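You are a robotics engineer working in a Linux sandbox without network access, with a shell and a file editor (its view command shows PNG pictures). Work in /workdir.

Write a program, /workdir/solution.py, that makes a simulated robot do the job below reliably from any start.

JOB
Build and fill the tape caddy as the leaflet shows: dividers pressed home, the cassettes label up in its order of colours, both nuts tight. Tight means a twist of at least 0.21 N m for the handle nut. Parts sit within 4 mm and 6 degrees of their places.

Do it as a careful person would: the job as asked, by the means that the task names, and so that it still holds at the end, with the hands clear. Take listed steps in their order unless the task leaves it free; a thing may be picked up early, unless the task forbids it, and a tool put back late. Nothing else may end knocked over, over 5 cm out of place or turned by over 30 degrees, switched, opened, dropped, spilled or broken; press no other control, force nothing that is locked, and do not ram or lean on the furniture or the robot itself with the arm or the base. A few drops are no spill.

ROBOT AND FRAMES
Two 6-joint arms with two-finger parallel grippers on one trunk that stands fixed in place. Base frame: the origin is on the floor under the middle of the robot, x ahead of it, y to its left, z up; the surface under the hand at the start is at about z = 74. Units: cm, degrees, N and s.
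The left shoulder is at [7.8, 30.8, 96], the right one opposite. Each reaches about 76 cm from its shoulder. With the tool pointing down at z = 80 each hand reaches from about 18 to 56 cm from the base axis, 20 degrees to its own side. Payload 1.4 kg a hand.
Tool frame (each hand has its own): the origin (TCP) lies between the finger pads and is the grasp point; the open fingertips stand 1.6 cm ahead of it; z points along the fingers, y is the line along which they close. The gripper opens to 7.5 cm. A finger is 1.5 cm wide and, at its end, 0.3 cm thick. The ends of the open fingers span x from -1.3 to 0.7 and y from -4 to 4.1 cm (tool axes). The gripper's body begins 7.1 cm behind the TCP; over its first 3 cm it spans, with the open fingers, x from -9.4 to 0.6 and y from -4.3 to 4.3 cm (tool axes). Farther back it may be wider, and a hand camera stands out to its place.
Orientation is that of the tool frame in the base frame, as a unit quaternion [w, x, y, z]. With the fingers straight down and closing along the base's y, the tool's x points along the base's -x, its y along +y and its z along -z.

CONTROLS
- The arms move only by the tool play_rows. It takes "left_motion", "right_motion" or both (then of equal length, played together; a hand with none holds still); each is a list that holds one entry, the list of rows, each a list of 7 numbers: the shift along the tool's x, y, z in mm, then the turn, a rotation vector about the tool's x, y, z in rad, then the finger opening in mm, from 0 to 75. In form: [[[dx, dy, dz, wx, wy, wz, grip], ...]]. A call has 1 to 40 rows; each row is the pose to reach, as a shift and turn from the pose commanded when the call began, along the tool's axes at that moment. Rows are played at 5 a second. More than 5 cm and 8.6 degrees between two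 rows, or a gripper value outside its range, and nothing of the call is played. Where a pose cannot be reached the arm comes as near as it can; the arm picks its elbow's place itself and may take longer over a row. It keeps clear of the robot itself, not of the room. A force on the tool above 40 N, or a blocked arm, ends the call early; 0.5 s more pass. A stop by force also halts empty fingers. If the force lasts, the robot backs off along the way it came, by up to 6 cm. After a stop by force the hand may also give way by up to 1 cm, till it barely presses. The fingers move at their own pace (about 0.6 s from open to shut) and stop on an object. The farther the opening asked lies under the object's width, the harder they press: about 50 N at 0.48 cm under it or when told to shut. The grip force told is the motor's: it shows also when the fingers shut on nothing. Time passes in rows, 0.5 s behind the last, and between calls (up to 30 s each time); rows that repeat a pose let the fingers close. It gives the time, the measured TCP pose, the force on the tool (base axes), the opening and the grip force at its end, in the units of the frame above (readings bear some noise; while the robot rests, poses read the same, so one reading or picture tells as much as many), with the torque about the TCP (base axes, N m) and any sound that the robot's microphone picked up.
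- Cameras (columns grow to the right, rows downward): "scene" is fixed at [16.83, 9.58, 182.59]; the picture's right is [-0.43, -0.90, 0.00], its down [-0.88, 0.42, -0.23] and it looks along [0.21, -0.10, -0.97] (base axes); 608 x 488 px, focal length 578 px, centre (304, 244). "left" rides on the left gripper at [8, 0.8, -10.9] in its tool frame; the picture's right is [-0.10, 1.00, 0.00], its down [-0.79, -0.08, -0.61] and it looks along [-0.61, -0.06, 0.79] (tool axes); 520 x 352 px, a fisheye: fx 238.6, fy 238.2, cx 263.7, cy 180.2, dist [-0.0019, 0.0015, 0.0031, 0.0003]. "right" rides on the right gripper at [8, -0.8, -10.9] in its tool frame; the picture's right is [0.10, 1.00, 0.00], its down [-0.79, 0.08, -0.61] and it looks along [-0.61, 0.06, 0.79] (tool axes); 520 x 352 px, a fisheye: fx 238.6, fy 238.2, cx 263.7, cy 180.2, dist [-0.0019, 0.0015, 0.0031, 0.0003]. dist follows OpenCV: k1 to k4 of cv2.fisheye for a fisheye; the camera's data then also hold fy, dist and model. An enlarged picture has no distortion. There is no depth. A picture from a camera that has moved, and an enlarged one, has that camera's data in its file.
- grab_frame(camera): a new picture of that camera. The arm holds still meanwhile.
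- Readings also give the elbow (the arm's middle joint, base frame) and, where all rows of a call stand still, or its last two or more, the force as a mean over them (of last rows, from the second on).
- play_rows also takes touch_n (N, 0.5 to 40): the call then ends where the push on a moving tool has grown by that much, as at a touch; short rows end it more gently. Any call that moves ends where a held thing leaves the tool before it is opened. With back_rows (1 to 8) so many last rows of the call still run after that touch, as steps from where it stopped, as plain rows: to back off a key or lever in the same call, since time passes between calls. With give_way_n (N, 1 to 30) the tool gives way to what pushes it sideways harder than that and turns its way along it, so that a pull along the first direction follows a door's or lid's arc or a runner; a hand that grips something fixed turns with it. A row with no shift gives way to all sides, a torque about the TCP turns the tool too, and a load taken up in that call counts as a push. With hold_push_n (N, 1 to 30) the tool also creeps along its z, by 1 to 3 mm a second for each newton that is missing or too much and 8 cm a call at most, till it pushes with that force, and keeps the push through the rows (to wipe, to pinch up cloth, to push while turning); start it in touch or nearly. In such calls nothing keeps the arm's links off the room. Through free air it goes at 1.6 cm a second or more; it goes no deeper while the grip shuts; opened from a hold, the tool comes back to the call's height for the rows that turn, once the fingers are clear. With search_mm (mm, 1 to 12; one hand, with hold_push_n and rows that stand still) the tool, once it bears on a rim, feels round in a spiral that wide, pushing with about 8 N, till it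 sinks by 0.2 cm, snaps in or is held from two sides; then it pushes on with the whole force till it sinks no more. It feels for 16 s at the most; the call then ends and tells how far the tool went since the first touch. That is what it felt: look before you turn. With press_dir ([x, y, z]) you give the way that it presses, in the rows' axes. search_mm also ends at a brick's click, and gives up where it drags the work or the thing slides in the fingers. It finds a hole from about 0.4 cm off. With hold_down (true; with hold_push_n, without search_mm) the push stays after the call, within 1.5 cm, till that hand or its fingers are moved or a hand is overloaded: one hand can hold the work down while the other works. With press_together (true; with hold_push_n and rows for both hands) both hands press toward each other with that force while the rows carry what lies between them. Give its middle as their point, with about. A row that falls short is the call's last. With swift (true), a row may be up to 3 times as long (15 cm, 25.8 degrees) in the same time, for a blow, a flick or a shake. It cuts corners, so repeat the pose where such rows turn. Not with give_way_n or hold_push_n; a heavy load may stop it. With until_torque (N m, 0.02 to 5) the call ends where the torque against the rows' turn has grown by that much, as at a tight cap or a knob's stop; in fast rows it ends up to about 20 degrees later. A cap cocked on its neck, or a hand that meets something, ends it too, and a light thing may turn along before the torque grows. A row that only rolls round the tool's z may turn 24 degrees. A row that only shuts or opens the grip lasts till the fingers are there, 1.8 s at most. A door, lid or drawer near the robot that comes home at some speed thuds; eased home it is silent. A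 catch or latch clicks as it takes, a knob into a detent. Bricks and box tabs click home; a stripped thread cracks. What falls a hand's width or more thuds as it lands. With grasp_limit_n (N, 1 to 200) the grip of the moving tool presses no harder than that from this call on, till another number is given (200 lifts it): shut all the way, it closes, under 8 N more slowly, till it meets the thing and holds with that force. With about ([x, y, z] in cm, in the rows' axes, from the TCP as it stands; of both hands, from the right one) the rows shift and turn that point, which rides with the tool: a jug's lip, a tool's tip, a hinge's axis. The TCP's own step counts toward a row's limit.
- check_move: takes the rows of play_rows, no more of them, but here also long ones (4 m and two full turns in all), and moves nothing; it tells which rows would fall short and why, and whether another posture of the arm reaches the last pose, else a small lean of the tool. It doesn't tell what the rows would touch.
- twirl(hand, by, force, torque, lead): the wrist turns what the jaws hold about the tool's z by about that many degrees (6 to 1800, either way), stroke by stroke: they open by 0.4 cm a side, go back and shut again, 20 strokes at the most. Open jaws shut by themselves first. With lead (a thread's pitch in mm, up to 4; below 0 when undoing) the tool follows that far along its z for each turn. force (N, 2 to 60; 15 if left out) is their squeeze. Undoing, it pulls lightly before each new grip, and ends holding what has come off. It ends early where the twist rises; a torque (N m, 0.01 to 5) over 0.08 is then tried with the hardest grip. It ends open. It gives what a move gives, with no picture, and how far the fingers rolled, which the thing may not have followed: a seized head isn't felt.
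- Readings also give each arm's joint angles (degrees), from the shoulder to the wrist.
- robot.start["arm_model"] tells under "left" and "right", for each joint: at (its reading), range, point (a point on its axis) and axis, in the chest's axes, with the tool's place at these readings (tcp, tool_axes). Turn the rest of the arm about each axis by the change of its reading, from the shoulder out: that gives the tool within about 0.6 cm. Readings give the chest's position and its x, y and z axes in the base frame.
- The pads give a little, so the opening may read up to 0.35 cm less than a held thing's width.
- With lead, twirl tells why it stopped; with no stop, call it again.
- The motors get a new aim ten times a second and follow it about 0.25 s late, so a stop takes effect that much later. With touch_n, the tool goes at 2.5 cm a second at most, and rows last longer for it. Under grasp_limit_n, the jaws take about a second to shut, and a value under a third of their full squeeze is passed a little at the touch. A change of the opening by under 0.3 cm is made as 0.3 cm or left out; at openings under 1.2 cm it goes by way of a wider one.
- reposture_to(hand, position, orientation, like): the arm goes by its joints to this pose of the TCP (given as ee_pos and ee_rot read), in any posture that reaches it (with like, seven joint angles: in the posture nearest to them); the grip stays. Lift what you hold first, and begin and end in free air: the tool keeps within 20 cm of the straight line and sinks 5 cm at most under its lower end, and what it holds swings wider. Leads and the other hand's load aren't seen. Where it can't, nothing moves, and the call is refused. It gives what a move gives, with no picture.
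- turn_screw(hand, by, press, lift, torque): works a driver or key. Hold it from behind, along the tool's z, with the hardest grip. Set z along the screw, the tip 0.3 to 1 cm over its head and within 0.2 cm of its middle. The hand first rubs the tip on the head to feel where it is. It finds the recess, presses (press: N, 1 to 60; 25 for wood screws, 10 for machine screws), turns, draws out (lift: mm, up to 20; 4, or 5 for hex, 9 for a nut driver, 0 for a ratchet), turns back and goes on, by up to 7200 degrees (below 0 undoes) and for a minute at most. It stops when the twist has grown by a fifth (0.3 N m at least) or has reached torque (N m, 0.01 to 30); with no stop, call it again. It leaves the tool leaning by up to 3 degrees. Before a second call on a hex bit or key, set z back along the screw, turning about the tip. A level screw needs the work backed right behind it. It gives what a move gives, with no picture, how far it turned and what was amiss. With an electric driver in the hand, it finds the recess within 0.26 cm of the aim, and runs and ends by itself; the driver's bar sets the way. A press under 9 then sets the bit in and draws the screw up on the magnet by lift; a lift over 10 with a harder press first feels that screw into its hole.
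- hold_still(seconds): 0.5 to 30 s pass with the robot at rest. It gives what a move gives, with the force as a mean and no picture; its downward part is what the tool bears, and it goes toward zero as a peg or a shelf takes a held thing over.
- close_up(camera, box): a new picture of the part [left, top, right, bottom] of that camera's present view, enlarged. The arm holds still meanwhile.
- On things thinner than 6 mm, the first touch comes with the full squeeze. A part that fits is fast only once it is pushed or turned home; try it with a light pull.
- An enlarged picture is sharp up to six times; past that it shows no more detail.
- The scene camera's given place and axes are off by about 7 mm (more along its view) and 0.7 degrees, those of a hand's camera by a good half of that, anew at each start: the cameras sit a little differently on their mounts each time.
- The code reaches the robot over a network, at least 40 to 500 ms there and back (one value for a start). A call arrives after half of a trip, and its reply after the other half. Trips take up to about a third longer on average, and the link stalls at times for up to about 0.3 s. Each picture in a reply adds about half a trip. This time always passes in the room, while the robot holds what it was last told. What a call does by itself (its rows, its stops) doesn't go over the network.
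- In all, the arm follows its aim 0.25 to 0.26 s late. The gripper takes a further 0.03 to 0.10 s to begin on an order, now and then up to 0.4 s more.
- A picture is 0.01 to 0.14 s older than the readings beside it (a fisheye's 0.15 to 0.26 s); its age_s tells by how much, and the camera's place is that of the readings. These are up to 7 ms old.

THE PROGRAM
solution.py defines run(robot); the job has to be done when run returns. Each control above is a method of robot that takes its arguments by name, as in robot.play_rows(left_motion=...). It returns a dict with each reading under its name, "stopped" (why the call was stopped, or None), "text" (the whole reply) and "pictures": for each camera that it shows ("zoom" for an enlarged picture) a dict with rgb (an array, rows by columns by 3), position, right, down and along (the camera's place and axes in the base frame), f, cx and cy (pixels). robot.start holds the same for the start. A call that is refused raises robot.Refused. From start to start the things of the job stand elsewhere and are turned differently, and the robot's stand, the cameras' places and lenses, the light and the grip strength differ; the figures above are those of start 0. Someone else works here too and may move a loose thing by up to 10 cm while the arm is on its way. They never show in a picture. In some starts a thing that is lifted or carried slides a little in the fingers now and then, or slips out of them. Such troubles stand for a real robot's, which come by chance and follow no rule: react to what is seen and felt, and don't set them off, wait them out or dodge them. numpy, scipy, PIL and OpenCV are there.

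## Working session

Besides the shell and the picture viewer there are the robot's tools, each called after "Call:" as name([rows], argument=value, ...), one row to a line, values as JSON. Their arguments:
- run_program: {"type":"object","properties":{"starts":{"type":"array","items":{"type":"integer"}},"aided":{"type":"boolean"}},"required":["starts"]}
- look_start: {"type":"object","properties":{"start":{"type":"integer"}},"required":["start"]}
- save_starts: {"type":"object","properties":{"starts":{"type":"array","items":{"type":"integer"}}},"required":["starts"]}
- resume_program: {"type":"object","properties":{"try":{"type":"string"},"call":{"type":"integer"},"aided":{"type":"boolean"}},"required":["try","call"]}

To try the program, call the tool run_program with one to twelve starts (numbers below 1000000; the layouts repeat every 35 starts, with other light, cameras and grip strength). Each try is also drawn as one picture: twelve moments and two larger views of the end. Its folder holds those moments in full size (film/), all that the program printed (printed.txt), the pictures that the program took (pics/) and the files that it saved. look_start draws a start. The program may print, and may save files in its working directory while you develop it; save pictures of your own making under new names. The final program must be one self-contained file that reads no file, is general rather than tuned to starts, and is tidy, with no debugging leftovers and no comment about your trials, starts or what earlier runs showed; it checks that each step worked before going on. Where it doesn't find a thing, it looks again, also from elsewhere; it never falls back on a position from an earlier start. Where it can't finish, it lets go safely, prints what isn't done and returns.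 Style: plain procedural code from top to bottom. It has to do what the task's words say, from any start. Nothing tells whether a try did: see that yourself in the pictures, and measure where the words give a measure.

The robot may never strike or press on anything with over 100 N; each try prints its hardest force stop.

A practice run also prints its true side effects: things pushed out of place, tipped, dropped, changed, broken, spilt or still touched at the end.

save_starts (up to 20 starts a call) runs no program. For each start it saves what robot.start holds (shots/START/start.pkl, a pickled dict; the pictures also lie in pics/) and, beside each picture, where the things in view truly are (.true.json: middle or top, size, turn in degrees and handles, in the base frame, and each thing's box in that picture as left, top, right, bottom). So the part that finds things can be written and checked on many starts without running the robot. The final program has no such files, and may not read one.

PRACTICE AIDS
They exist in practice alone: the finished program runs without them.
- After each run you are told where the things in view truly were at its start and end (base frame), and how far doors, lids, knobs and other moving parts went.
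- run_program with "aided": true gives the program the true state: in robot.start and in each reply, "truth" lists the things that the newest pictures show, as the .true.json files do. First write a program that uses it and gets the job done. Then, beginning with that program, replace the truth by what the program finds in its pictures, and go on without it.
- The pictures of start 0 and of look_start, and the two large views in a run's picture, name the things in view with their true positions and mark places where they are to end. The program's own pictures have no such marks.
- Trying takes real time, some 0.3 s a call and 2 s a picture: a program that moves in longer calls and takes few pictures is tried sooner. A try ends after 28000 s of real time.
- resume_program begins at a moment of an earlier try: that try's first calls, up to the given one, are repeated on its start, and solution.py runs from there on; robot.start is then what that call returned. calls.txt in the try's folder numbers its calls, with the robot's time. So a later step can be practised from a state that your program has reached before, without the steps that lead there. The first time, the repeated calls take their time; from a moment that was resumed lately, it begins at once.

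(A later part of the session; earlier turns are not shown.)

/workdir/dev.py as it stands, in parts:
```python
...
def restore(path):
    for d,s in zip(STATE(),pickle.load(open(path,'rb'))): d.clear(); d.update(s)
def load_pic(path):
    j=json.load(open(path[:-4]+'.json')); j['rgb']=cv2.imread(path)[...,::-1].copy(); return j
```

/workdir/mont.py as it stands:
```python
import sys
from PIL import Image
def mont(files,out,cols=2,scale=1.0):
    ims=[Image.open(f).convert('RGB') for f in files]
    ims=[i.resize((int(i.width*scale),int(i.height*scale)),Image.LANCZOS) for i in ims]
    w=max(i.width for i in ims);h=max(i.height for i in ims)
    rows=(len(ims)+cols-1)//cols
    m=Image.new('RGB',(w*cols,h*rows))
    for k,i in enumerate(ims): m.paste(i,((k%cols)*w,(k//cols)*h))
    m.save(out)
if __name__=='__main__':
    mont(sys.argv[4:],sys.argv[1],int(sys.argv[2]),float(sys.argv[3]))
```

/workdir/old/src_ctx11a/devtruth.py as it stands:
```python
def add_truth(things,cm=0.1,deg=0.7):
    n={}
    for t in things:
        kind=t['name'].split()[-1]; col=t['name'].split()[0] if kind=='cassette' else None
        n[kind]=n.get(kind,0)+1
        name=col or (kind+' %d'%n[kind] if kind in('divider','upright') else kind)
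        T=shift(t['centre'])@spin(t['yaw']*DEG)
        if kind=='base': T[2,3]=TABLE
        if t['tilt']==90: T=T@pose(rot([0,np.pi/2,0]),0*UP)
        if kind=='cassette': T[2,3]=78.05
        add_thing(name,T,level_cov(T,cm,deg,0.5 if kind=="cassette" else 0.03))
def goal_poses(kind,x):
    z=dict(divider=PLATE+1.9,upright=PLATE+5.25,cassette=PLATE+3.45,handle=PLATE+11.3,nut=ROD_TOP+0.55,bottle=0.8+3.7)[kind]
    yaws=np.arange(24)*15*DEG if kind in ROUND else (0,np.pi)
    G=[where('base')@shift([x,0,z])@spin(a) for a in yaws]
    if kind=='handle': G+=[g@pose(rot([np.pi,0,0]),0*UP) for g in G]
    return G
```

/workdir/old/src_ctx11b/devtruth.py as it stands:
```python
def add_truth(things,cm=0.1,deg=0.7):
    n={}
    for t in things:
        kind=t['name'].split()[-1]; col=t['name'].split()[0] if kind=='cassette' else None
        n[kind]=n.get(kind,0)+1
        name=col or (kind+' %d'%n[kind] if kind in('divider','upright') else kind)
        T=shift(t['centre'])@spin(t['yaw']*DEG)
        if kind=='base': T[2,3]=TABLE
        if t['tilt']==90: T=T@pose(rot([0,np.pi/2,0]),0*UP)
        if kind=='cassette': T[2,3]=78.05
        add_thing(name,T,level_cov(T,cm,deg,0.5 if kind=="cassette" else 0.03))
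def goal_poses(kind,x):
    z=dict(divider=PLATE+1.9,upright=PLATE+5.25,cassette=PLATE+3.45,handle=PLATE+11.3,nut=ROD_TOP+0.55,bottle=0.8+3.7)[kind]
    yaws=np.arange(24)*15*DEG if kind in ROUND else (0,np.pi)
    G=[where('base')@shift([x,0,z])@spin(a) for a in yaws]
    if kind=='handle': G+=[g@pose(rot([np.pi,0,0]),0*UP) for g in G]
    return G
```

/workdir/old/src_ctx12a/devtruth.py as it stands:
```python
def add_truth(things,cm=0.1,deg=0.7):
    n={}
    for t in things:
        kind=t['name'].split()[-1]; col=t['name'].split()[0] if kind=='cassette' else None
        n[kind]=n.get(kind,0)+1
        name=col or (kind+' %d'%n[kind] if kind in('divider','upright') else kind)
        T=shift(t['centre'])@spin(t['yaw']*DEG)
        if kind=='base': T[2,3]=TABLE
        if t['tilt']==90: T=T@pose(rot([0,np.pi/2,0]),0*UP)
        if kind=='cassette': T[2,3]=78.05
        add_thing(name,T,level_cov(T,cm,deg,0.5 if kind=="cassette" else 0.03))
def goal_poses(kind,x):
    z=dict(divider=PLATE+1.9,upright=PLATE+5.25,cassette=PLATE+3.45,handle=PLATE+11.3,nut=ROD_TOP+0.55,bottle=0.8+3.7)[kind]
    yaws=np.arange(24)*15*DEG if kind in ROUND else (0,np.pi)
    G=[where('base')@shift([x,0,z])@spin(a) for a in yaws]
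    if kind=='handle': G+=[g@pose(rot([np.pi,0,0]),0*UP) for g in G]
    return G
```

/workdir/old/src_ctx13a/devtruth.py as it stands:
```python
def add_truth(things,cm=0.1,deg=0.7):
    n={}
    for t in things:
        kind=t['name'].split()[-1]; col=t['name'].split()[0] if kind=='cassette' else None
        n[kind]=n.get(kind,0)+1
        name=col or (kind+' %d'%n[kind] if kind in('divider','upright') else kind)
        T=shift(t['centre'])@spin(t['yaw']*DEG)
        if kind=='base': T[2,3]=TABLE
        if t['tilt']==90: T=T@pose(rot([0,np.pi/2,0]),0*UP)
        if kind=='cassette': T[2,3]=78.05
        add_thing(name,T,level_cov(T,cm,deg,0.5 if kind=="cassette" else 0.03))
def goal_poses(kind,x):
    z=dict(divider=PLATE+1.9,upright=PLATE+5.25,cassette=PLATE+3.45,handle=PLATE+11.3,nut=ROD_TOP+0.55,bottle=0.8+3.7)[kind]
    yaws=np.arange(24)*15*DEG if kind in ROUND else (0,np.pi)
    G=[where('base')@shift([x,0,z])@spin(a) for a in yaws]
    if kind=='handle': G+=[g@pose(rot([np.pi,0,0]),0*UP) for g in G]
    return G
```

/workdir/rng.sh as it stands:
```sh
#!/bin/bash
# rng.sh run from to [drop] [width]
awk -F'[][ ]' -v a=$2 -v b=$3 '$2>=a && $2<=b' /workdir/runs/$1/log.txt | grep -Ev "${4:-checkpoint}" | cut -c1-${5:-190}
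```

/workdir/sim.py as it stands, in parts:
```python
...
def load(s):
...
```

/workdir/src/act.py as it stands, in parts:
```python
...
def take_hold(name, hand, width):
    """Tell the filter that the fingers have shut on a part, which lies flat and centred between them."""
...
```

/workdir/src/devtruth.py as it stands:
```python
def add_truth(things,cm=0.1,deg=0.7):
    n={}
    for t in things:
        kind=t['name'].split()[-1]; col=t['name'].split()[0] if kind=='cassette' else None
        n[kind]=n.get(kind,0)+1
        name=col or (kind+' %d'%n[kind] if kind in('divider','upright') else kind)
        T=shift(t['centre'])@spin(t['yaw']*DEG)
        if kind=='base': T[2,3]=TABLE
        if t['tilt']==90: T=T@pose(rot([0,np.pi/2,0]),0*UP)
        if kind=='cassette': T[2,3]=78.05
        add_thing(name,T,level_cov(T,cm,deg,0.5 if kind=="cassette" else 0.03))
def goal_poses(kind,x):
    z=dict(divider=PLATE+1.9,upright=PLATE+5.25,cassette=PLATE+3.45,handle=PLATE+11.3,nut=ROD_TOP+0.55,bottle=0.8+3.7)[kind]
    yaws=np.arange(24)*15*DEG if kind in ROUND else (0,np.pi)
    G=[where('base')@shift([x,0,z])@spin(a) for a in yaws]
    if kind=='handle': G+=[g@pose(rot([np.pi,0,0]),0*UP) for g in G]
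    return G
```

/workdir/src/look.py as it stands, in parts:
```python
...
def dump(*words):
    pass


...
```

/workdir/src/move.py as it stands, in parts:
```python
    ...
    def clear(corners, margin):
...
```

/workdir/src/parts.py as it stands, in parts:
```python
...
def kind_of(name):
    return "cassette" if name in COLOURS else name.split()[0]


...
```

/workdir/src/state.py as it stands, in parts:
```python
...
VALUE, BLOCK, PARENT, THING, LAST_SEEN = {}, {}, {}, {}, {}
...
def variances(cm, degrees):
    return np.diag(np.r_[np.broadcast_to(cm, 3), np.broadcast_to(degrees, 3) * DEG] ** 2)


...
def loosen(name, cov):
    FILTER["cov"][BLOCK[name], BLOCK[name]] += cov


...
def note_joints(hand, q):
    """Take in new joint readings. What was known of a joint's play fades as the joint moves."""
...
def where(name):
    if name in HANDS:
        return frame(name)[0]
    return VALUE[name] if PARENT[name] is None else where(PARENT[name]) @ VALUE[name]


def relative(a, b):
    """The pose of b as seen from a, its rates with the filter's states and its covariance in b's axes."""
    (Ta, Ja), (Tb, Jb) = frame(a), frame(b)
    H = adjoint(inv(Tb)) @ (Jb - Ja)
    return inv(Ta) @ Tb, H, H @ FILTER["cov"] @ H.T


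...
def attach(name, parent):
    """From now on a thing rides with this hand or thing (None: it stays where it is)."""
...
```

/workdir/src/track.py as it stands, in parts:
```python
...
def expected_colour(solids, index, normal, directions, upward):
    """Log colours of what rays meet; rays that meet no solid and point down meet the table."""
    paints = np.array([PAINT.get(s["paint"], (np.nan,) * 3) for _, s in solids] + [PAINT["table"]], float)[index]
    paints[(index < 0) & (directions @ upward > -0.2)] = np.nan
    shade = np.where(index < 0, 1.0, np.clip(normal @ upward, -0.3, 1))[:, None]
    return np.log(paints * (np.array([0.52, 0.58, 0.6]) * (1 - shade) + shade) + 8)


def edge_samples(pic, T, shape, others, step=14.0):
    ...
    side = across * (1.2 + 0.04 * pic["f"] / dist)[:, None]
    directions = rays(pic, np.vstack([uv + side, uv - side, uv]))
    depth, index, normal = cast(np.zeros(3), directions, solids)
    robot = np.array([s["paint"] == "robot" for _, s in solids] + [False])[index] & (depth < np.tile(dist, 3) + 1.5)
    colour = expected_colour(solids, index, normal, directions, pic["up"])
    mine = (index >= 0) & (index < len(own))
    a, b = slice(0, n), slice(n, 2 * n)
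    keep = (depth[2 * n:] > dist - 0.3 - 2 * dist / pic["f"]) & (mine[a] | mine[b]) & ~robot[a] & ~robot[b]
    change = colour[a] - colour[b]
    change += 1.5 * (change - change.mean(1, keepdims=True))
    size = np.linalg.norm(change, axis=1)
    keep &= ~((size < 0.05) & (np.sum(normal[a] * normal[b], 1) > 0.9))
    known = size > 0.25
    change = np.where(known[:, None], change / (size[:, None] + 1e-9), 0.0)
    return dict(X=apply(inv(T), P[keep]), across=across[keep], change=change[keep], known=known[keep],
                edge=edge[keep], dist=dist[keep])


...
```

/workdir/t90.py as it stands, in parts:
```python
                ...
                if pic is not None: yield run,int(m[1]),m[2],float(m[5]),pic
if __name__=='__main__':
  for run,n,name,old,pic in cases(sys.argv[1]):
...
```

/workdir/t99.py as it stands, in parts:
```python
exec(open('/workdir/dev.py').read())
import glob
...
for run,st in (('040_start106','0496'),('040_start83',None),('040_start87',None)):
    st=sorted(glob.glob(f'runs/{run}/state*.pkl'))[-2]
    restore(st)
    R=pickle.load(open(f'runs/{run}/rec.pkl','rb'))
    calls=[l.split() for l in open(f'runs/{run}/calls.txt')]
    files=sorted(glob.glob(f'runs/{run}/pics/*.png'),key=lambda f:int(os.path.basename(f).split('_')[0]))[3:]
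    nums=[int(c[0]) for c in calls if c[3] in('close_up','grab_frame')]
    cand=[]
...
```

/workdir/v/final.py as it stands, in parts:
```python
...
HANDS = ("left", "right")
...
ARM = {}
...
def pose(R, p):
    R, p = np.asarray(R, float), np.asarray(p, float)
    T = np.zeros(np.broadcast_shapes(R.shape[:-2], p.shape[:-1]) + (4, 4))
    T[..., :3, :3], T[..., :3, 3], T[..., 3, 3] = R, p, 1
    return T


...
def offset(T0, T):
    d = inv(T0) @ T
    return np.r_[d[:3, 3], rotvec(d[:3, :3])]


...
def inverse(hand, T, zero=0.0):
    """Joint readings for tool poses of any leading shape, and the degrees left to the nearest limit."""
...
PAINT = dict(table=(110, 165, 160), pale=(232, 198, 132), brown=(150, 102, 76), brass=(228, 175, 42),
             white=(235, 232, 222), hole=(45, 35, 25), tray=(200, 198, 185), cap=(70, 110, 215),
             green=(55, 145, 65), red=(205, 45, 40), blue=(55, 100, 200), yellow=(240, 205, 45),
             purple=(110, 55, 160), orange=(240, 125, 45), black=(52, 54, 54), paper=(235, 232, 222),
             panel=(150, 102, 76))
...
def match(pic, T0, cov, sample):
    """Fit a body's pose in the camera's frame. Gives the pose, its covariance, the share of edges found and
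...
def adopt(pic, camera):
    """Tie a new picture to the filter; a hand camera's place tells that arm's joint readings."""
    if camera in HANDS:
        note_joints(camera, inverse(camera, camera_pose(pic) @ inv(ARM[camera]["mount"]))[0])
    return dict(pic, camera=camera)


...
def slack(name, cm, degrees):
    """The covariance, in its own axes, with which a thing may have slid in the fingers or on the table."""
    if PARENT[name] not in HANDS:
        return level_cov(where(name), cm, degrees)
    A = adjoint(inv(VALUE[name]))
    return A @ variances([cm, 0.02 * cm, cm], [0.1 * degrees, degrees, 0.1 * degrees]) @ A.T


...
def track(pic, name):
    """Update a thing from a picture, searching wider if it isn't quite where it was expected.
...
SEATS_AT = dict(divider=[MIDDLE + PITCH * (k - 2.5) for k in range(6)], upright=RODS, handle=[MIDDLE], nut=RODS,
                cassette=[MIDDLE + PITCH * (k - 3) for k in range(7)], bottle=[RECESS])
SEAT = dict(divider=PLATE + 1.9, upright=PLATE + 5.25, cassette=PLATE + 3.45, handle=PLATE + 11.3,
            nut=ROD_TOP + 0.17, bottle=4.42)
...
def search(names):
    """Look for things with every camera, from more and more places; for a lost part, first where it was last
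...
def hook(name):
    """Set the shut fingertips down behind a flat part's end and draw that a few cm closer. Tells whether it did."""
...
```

View /workdir/v/m.jpg

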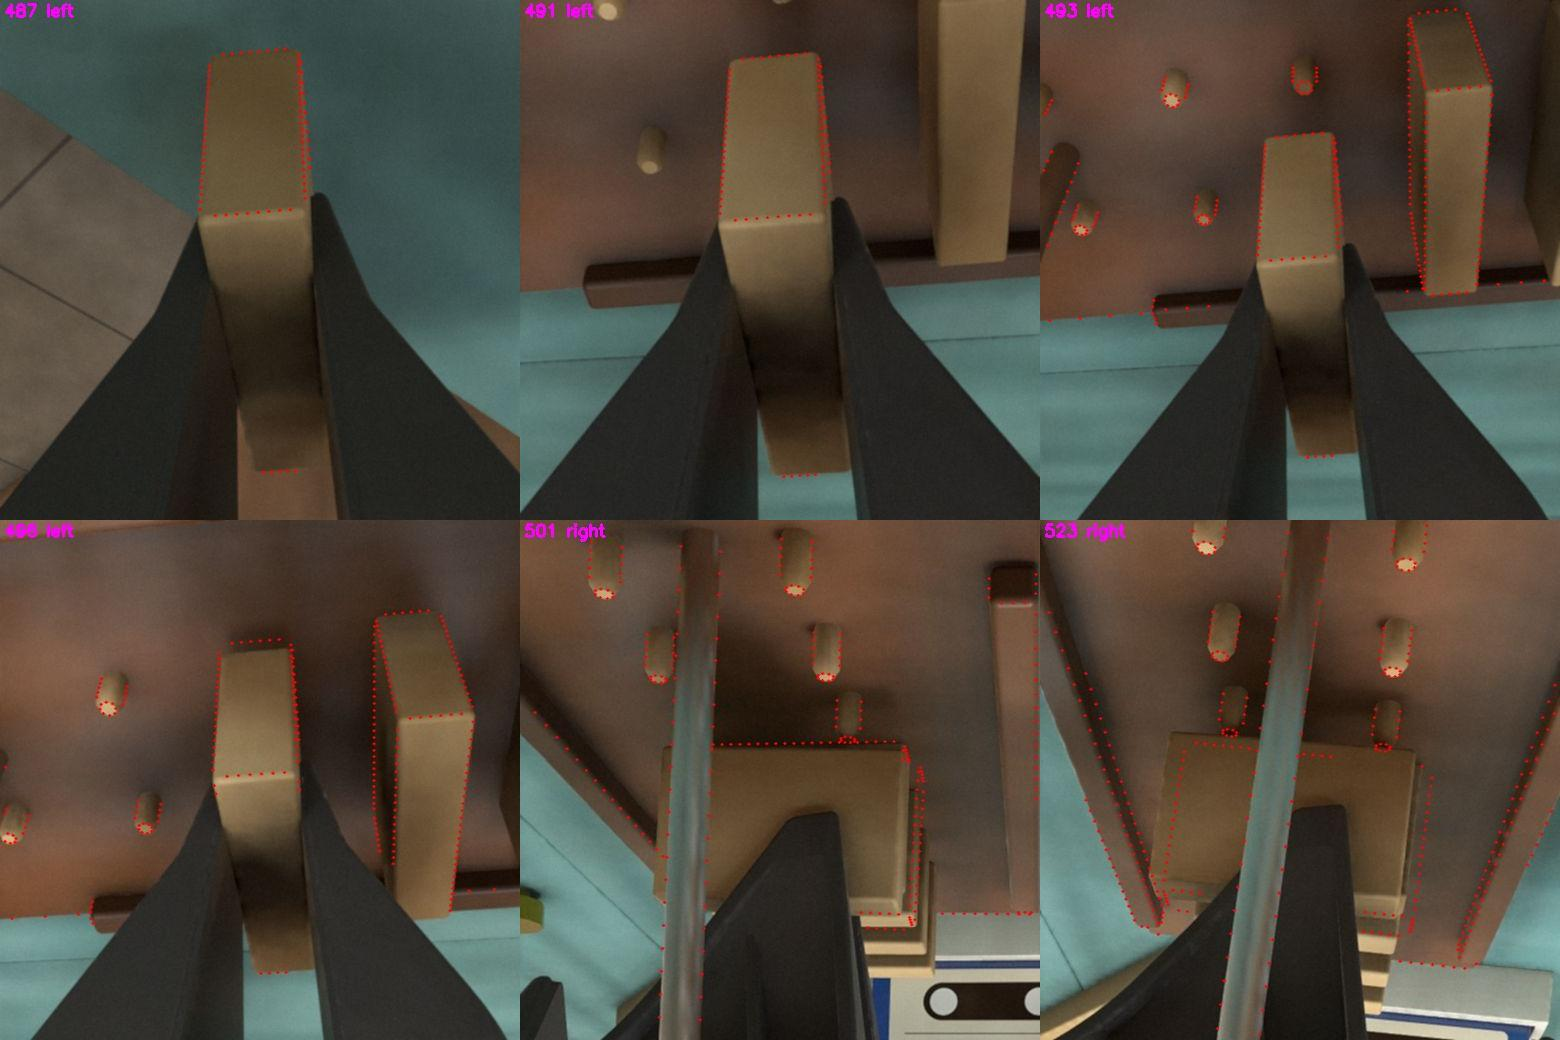

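```bash
cd /workdir && ./rng.sh 040_start81 1084 1200 'track scene|sink|track (left|right) (base|divider [13456]|nut|upr|bott|hand|rack)|settled|push|holes' 140 | sed -n '1,/DONE/p' | head -40; grep -n "^PAINT" -A8 src/*.py | cut -c1-170; cat src/goal.py
```

```text
[1084 1325s 86] track left divider 2 share 0.265 68 surprise 0.023 [0.   0.01 0.01 0.06 0.01 0.01] 
[1084 1325s 86] SETBACK fit
[1084 1325s 86] COST 0.793
[1084 1325s 86] PLAN divider 2 0 [('left', 1.4, [50.7, 9.3, 77.9])]
[1087 1328s 87] track left divider 2 share 0.265 68 surprise 0.0389 [ 0.    0.01  0.01  0.06  0.02 -0.02] 
[1089 1328s 87] track left divider 2 share 0.315 54 surprise 0.0307 [ 0.    0.01  0.    0.11  0.02 -0.  ] 
[1089 1328s 87] sighted left doubt 0.089 [-0.02  0.07  4.59  0.03  0.36 -0.12]
[1092 1330s 87] track left divider 2 share 0.581 43 surprise 0.273 [-0.    0.01  0.    0.08 -0.04  0.09] 
[1092 1330s 87] sighted left doubt 0.069 [ 0.04  0.17  1.63  0.09  0.1  -0.13]
[1094 1330s 87] sighted scene doubt 0.042 [ 0.04  0.    1.51 -0.48  0.04 -0.16]
[1097 1333s 88] track right divider 2 share 0.268 71 surprise 2.59 [-0.01 -0.07 -0.02 -0.05  0.    0.05] 
[1097 1333s 88] sighted right doubt 0.051 [ 0.06 -0.03  1.51 -0.46 -0.06 -0.03]
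[1110 1348s 88] BLOCKED divider 2 1.34
[1112 1349s 88] track left divider 2 share 0.576 66 surprise 0.128 [-0.    0.01  0.    0.07  0.05  0.03] 
[1114 1349s 88] track left divider 2 share 0.574 54 surprise 0.0642 [ 0.    0.01  0.01 -0.    0.04  0.01] 
[1114 1349s 88] sighted left doubt 0.049 [-0.01  0.2   1.53 -1.39  0.73 -0.11]
[1116 1349s 88] sighted scene doubt 0.032 [-0.01  0.13  1.48 -1.6   0.69 -0.11]
[1119 1353s 89] track right divider 2 share 0.237 38 surprise 0.817 [-0.02  0.    0.02  0.12  0.01 -0.03] 
[1119 1353s 89] sighted right doubt 0.039 [ 0.03  0.12  1.48 -1.52  0.69 -0.07]
[1127 1363s 89] play_rows ODD {'heard': 'snap'}
[1134 1372s 89] FITTED divider 2 1 [ 0.01  0.06  0.26 -0.04  0.02 -0.  ]
[1134 1372s 89] DONE divider 2
src/shapes.py:5:PAINT = dict(table=(110, 165, 160), pale=(232, 198, 132), brown=(150, 102, 76), brass=(228, 175, 42),
src/shapes.py-6-             white=(235, 232, 222), hole=(45, 35, 25), tray=(200, 198, 185), cap=(70, 110, 215),
src/shapes.py-7-             green=(55, 145, 65), red=(205, 45, 40), blue=(55, 100, 200), yellow=(240, 205, 45),
src/shapes.py-8-             purple=(110, 55, 160), orange=(240, 125, 45), black=(52, 54, 54), paper=(235, 232, 222),
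src/shapes.py-9-             panel=(150, 102, 76))
src/shapes.py-10-
src/shapes.py-11-
src/shapes.py-12-def box(centre, size, paint, bevel=0.0, edges=True):
src/shapes.py-13-    half = np.array(size, float) / 2


# ---------------------------------------------------------------- where the parts belong

SEATS_AT = dict(divider=[MIDDLE + PITCH * (k - 2.5) for k in range(6)], upright=RODS, handle=[MIDDLE], nut=RODS,
                cassette=[MIDDLE + PITCH * (k - 3) for k in range(7)], bottle=[RECESS])
SEAT = dict(divider=PLATE + 1.9, upright=PLATE + 5.25, cassette=PLATE + 3.45, handle=PLATE + 11.3,
            nut=ROD_TOP + 0.17, bottle=4.42)
ENTRY = dict(divider=1.1, upright=13.4, cassette=3.8, handle=2.9, nut=0.6, bottle=1.2)
HOVER = dict(divider=4.5, upright=15.0, cassette=8.0, handle=4.5, nut=2.6, bottle=4.0)


def fitting_path(kind, seat):
    """The moves, from its seat, that a part makes on its way in."""
    path = [up(h) for h in np.unique([0, ENTRY[kind] / 2, ENTRY[kind] + 0.4, HOVER[kind]])]
    return path + [about(seat[:3, 3], -a * DEG) for a in (35, 70) if kind == "nut"]


def plan_fitting(name, x, **options):
    """Plan how to bring a part to its seat at x along the base."""
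    kind = THING[name]["kind"]
    seat = where("base") @ shift([x, 0, SEAT[kind]])
    goals = [seat @ spin(a * DEG) for a in range(0, 360, 15 if kind in ROUND else 180)]
    goals += [T @ FLIP for T in goals if kind == "handle"]

    def liking(T, G):
        """Hold a part by its thin sides, and one that must be pressed home where the push goes through it."""
        across = np.abs(G[:, 1 if kind == "handle" else 0, 1]) < 0.9
        return 2.0 * across * (kind not in ROUND) + 1.5 * (1 + (T @ G)[:, 2, 2]) * (1 if kind == "divider" else 0.3)

    return plan_transfer(name, goals, fitting_path(kind, seat), liking, **options)
```

```bash
cd /workdir && for d in runs/*; do n=$(ls $d | grep -c '^look'); [ $n -gt 0 ] && echo -n "$d:$n "; done; df -h /workdir | tail -1; grep -n "step_strength\|expected_colour\|\"change\"\]" src/*.py | grep -v "^src/exp\|fit\[" | cut -c1-150; cat build.py
```

```text
runs/017_start0:44 runs/019_start0:36 runs/023_start0:10 /dev/vda        252G   18G   64G  22% /
src/track.py:5:def expected_colour(solids, index, normal, directions, upward):
src/track.py:34:    colour = expected_colour(solids, index, normal, directions, pic["up"])
src/track.py:54:def step_strength(step, m):
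src/track.py:57:    signed = np.einsum("nkc,nc->nk", step, m["change"].astype(np.float32))
src/track.py:82:        score = 60 * np.tanh(step_strength(2 * (a - b) / (a + b + 16), m) / 0.45).mean(0)
src/track.py:97:    strength = step_strength((profile[:, 4:] - profile[:, :-4]) / (profile.mean(1, keepdims=True) + 12), m)
import sys
mods='kin state cam shapes parts track look find move plan goal survey act fit screw drag job'.split()+sys.argv[1:]
open('/workdir/solution.py','w').write(''.join(open(f'/workdir/src/{m}.py').read() for m in mods))
```

```bash
cd /workdir && export OMP_NUM_THREADS=1 OPENBLAS_NUM_THREADS=1 && cat > replay.py <<'E'
exec(open('/workdir/dev.py').read())
import glob,re
OUT=[]
def log(*w):
    if w[0]=='track': OUT.append(w)
def replay(run,kinds,hook=None,only=None):
    R={r[0]:r for r in pickle.load(open(f'runs/{run}/rec.pkl','rb'))}
    calls=[l.split() for l in open(f'runs/{run}/calls.txt')]
    files=sorted(glob.glob(f'runs/{run}/pics/*.png'),key=lambda f:int(os.path.basename(f).split('_')[0]))[3:]
    nums=[int(c[0]) for c in calls if c[3] in('close_up','grab_frame')]
    assert len(nums)==len(files)
    F=dict(zip(nums,files)); lines={}
    for l in open(f'runs/{run}/log.txt'):
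        m=re.match(r'\[(\d+) \S+ \S+\] (.*)',l)
        if m: lines.setdefault(int(m[1]),[]).append(m[2])
    states=sorted(glob.glob(f'runs/{run}/state*.pkl')); res=[]
    for a,b in zip(states,states[1:]):
        lo,hi=int(a[-8:-4]),int(b[-8:-4])
        done=[l[5:] for l in lines.get(hi,[]) if l.startswith('DONE')]
        if not done or kind_of(done[0]) not in kinds or only and lo not in only: continue
        text=' '.join(l for n in range(lo+1,hi) for l in lines.get(n,[]))
        if re.search('LOST|RELOCATE|DRAG|HOOK',text): continue
        restore(a); name=done[0]; cam=None; ev=[]; putting=False
        for n in range(lo+1,hi):
            L=lines.get(n,[])
            held=[ARM[h]['held'] for h in HANDS if ARM[h]['held']]
            if n in R:
                r=R[n]
                if held and r[3]=='let_go':
                    h=PARENT[held[0]]
                    if not putting: ev.append(('end',n,offset(pose(np.round(relative('base',name)[0][:3,:3]),[min(SEATS_AT[kind_of(name)],key=lambda x:abs(x-relative('base',name)[0][0,3])),0,SEAT[kind_of(name)]]),relative('base',name)[0]))); break
                    attach(held[0],None); loosen(held[0],variances(0.1,1.5)); ARM[h]['held']=None; putting=False
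                note_joints(r[1],inverse(r[1],r[5])[0]); ARM[r[1]]['gap']=r[8]
            if n in F:
                T=[re.match(r'track (\w+) (.+) share',l) for l in L]; T=[t for t in T if t]
                if T:
                    cam=T[0][1]; pic=load_pic(F[n]); pic=adopt(pic,cam)
                    if len(T)==1 and cam in HANDS and T[0][2]!='base' and PARENT[T[0][2]]!='base': loosen(T[0][2],slack(T[0][2],0.04,0.5))
                    for t in T:
                        k=t[2]
                        if k not in THING or cam=='scene' and PARENT[k] is None and k not in('base',name): continue
                        if hook and PARENT[k] in HANDS: hook(run,n,pic,k)
                        OUT.clear(); v=track(pic,k)
                        if PARENT[k] in HANDS and OUT and k==name:
                            w=OUT[-1]; ev.append(('own' if cam==PARENT[k] else 'sce' if cam=='scene' else 'oth',n,w[4],w[5],w[7],w[8],w[9],v))
            for l in L:
                m=re.match(r'gripped (.+) ([\d.]+) ([\d.]+)$',l)
                if m and -0.4<float(m[2])-float(m[3])<0.25: take_hold(m[1],R[n][1],float(m[3]))
                if l.startswith('put '): putting=True
                if l.startswith('BLOCKED') and PARENT[name] in HANDS: ev.append(('blocked',n,relative('base',name)[0][:3,3])); loosen("base", slack("base", 0.05, 0.15))
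        res.append((run,lo,name,ev))
    return res
if __name__=='__main__':
    if len(sys.argv)>4: exec(open(sys.argv[4]).read())
    res=[]
    for run in sorted(os.path.basename(p) for p in glob.glob('runs/'+sys.argv[2])): res+=replay(run,sys.argv[3].split(','))
    pickle.dump(res,open(sys.argv[1],'wb'))
E
cat > rstat.py <<'E'
import pickle,sys,numpy as np
for f in sys.argv[1:]:
    res=pickle.load(open(f,'rb'))
    for kind in ('divider','upright','cassette'):
        E=[e for r in res for e in r[3] if (r[2].split()[0] if ' ' in r[2] else 'cassette')==kind]
        if not E: continue
        s=f+' '+kind
        for c in ('own','oth'):
            X=[e for e in E if e[0]==c]; sh=np.array([e[2] for e in X]); su=np.array([e[4] for e in X])
            s+=' | %s n=%d share %.2f <.5:%d wide %d sur med %.1f >30:%d'%(c,len(X),sh.mean(),(sh<.5).sum(),sum(e[6]=='WIDE' for e in X),np.median(su),(su>30).sum())
        d=np.array([e[2] for e in E if e[0]=='end'])*[10,10,10,57,57,57]
        print(s,'| end',len(d),np.sqrt((d**2).mean(0)).round(2))
E
time python replay.py v/r0.pkl 040_start81 divider && python rstat.py v/r0.pkl
```

```text
v/r0.pkl divider | own n=103 share 0.62 <.5:20 wide 4 sur med 0.1 >30:3 | oth n=19 share 0.26 <.5:17 wide 0 sur med 1.4 >30:0 | end 5 [0.9  1.96 0.53 0.78 0.18 0.27]
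real	0m31.794s
user	0m31.037s
sys	0m0.239s
```

```bash
cd /workdir && export OMP_NUM_THREADS=1 OPENBLAS_NUM_THREADS=1 && cat > v/var1.py <<'E'
_s=open('/workdir/src/track.py').read()
def _r(a,b):
    global _s
    assert a in _s,a
    _s=_s.replace(a,b)
_r('np.array([0.52, 0.58, 0.6]) * (1 - shade)','np.array([[[0.52, 0.58, 0.6]], [[0.86, 0.89, 0.9]]]) * (1 - shade)')
_r('''    change = colour[a] - colour[b]
    change += 1.5 * (change - change.mean(1, keepdims=True))
    size = np.linalg.norm(change, axis=1)
    keep &= ~((size < 0.05) & (np.sum(normal[a] * normal[b], 1) > 0.9))
    known = size > 0.25
    change = np.where(known[:, None], change / (size[:, None] + 1e-9), 0.0)
''','''    change = (colour[:, a] - colour[:, b]).transpose(1, 0, 2)
    change += 1.5 * (change - change.mean(-1, keepdims=True))
    size = np.linalg.norm(change[:, 0], axis=1)
    keep &= ~((size < 0.05) & (np.sum(normal[a] * normal[b], 1) > 0.9))
    known = size > 0.25
    change = np.nan_to_num(change / (np.linalg.norm(change, axis=-1, keepdims=True) + 1e-9))
''')
_r('np.einsum("nkc,nc->nk", step, m["change"].astype(np.float32))','np.maximum(*np.einsum("nkc,nhc->hnk", step, m["change"].astype(np.float32)))')
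exec(_s)
E
cat > v/var2.py <<'E'
exec(open('/workdir/src/track.py').read().replace('[0.52, 0.58, 0.6]','[0.68, 0.73, 0.75]'))
E
cat > v/var3.py <<'E'
exec(open('/workdir/src/track.py').read().replace('    paints[(index < 0)','    paints[(paints==PAINT["brown"]).all(1)]*=0.72\n    paints[(index < 0)'))
E
(python replay.py v/r0.pkl '040_*' divider,upright,cassette; python replay.py v/r2.pkl '040_*' divider,upright,cassette v/var2.py) & (python replay.py v/r1.pkl '040_*' divider,upright,cassette v/var1.py;  python replay.py v/r3.pkl '040_*' divider,upright,cassette v/var3.py); wait; python rstat.py v/r[0-3].pkl
```

```text
Still running in the background as job /tmp/bash_jobs.1000/bcf5f1de4b64 (pid 9336).
```

```bash
cat /tmp/bash_jobs.1000/bcf5f1de4b64/stdout; tail -5 /tmp/bash_jobs.1000/bcf5f1de4b64/stderr
```

```text
v/r0.pkl divider | own n=456 share 0.79 <.5:54 wide 13 sur med 0.3 >30:7 | oth n=59 share 0.57 <.5:21 wide 2 sur med 2.1 >30:1 | end 61 [1.09 0.96 0.71 0.84 0.51 0.44]
v/r0.pkl upright | own n=96 share 0.97 <.5:0 wide 1 sur med 0.2 >30:1 | oth n=11 share 0.97 <.5:0 wide 0 sur med 4.4 >30:0 | end 21 [0.37 0.72 0.68 0.26 0.13 0.16]
v/r0.pkl cassette | own n=432 share 0.86 <.5:0 wide 18 sur med 0.6 >30:17 | oth n=37 share 0.87 <.5:0 wide 10 sur med 7.5 >30:10 | end 76 [0.55 1.28 1.25 1.   0.2  0.21]
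v/r1.pkl divider | own n=456 share 0.92 <.5:1 wide 9 sur med 0.4 >30:3 | oth n=59 share 0.74 <.5:2 wide 6 sur med 2.7 >30:3 | end 61 [1.09 0.83 0.73 0.88 0.62 0.47]
v/r1.pkl upright | own n=96 share 0.97 <.5:0 wide 1 sur med 0.2 >30:1 | oth n=11 share 0.97 <.5:0 wide 0 sur med 4.4 >30:0 | end 21 [0.37 0.72 0.68 0.26 0.13 0.16]
v/r1.pkl cassette | own n=432 share 0.86 <.5:0 wide 19 sur med 0.5 >30:18 | oth n=37 share 0.87 <.5:0 wide 10 sur med 7.7 >30:10 | end 76 [0.56 1.07 0.86 0.49 0.21 0.2 ]
v/r2.pkl divider | own n=456 share 0.91 <.5:1 wide 15 sur med 0.4 >30:5 | oth n=59 share 0.71 <.5:4 wide 8 sur med 2.7 >30:5 | end 61 [1.1  1.1  0.78 0.96 0.65 0.49]
v/r2.pkl upright | own n=96 share 0.97 <.5:0 wide 1 sur med 0.2 >30:1 | oth n=11 share 0.96 <.5:0 wide 0 sur med 4.3 >30:0 | end 21 [0.37 0.73 0.68 0.26 0.13 0.16]
v/r2.pkl cassette | own n=432 share 0.86 <.5:0 wide 18 sur med 0.6 >30:17 | oth n=37 share 0.88 <.5:0 wide 12 sur med 8.6 >30:12 | end 76 [0.59 1.14 0.9  0.34 0.28 0.21]
v/r3.pkl divider | own n=456 share 0.91 <.5:1 wide 8 sur med 0.4 >30:0 | oth n=59 share 0.72 <.5:3 wide 5 sur med 2.8 >30:2 | end 61 [1.11 0.82 0.74 0.84 0.65 0.48]
v/r3.pkl upright | own n=96 share 0.98 <.5:0 wide 1 sur med 0.2 >30:1 | oth n=11 share 0.97 <.5:0 wide 0 sur med 4.5 >30:0 | end 21 [0.37 0.73 0.69 0.26 0.13 0.16]
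v/r3.pkl cassette | own n=432 share 0.86 <.5:2 wide 18 sur med 0.6 >30:17 | oth n=37 share 0.88 <.5:0 wide 11 sur med 8.6 >30:11 | end 76 [0.56 0.95 0.67 0.39 0.22 0.3 ]
```

```bash
cd /workdir && cat > rw.py <<'E'
import pickle,sys,numpy as np
res=pickle.load(open(sys.argv[1],'rb'))
for r in res:
    if any(e[0] in('own','oth') and e[6]=='WIDE' for e in r[3]):
        print(r[0][9:],r[1],r[2],' '.join('B' if e[0]=='blocked' else 'E%.1f'%np.linalg.norm(10*e[2][:2]) if e[0]=='end' else ('o' if e[0]=='own' else 'x')+'%d'%(100*e[2])+('W@%d(%.1f,%.0f)'%(e[1],np.linalg.norm(e[5][:3]),np.linalg.norm(e[5][3:])) if e[6] else '') for e in r[3] if e[0]!='sce')[:260])
E
python rw.py v/r3.pkl
```

```text
105 46 divider 4 o97W@70(0.2,1) o100 o100 o98 o100 o92 E3.1
105 679 green o80 o87 o97 o93 o94 o81W@730(0.1,1) x97 o82 E0.4
106 496 divider 6 o100 o100 o100 o100 o96 o62 x87W@562(0.1,1) E0.1
106 663 divider 2 o98 o73 o70 o88W@687(0.1,1) E1.0
106 900 green o99 o88 o81W@921(0.2,1) o72 o72 B o82 o82 x87W@953(0.2,1) E1.1
106 1081 yellow o96 o77 o78 o64 B o69 o71 x75 o61 x76W@1144(0.1,2) E1.6
107 1239 yellow o98 o92 o86 o87 o87 B o80 o82 x86W@1291(0.1,2) E1.4
107 1311 purple o100W@1325(2.1,1) o94 o95 o97 o90 E0.6
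107 1377 orange o93W@1392(0.8,0) o88 o93 o84 B o81 o76 x92W@1422(0.2,0) B o83 o88W@1439(0.4,1) x98W@1444(0.4,0) E2.4
107 1463 black o94W@1478(0.4,4) o95 o89 o85 o54 E1.1
74 632 green o88 o79W@654(0.6,8) o76 o74 o67 x82W@679(0.2,3) E1.6
74 692 red o96 o92 o91 o93 o94 B o91W@744(0.4,1) o93 x87 B o87 E1.3
74 843 yellow o92W@859(0.1,2) o72 o74 o74 o80 E1.9
81 443 divider 2 o100 o95 o82 o93 o94 o92 x62 B o96 o93 x54 B o88 B o95 B o98 o91 x39 B o91 B o91 B o90 o90 o89 o98 o93 x60 B o90 o89 x61 B o88 B o92 B o95 o89 x74W@663(0.1,0) B o90 B o93 B o96 o92 o86 o89 o89 o90 o90 x69 B o93 o87 x68 B o95 B o84 B o93 o87 x64 B o88 B o91 B o
81 1134 divider 5 o100 o63 o100 o81 o83 o72 x85W@1196(0.1,2) E1.4
81 1508 blue o79 o93W@1526(0.6,1) o95 o94 o93 E0.5
81 1679 orange o92W@1694(0.7,3) o97 o76 o75 B o79 o76 x96 B o79 o75 E0.4
83 951 orange o96 o82 o77 o67 o70W@991(0.8,2) x98W@996(0.8,2) B o68 o55 x100 E0.5
84 161 divider 5 o100 o100W@180(0.0,1) o100 o98 o84 o100 o98 o94 E1.3
84 656 upright 2 o100 o100W@677(0.4,1) o97 o100 o100 o100 x100 E0.5
85 758 green o67 o83 o77 o85 o71W@796(0.3,1) x86 E2.8
85 1022 orange o89 o77W@1042(0.6,3) o69 o63 o64 B o76 o71 x81 E1.0
85 1097 black o91 o49 o51 o48 x86W@1128(0.6,5) o74 E1.2
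86 285 divider 2 o94 o100 o100 o89 o86 o83 x73W@344(0.1,1) B o93 o91 x80 E0.4
86 373 divider 3 o100 o100 o100 o90 o95 o71 x80W@431(0.1,2) E0.9
86 636 green o97 o88 o92 o89 o79W@675(0.7,3) x86W@680(0.6,3) E1.3
87 51 divider 5 o97W@103(0.1,2) o100 o100 o88W@135(0.2,0) o100 o100 o100 o100 x63 E0.6
88 130 divider 6 o100 o92W@148(0.3,1) o88 o79 o76 o83 E0.7
88 858 blue o88 o90W@880(0.3,0) o90 o85 B o87 o86 x91 o79W@916(0.3,1) x86 E0.9
88 937 yellow o93 o82 o82 o76 B o82 o82 x83W@1005(0.3,3) o84 E0.4
88 1205 black o100 o96 o97 o93W@1232(0.3,0) x87W@1237(0.3,0) o71 x90 E1.3
89 245 divider 2 o100 o85W@264(0.1,4) o100 o100 o90W@296(0.1,4) o96 o90 o88 o90 x68 E0.9
```

```bash
cd /workdir && python mont.py v/m.jpg 3 1 runs/040_start83/o0991.jpg runs/040_start86/o0675.jpg runs/040_start107/o1439.jpg runs/040_start85/o1123.jpg runs/040_start74/o0654.jpg runs/040_start89/o0264.jpg
```

```text
(no output)
```

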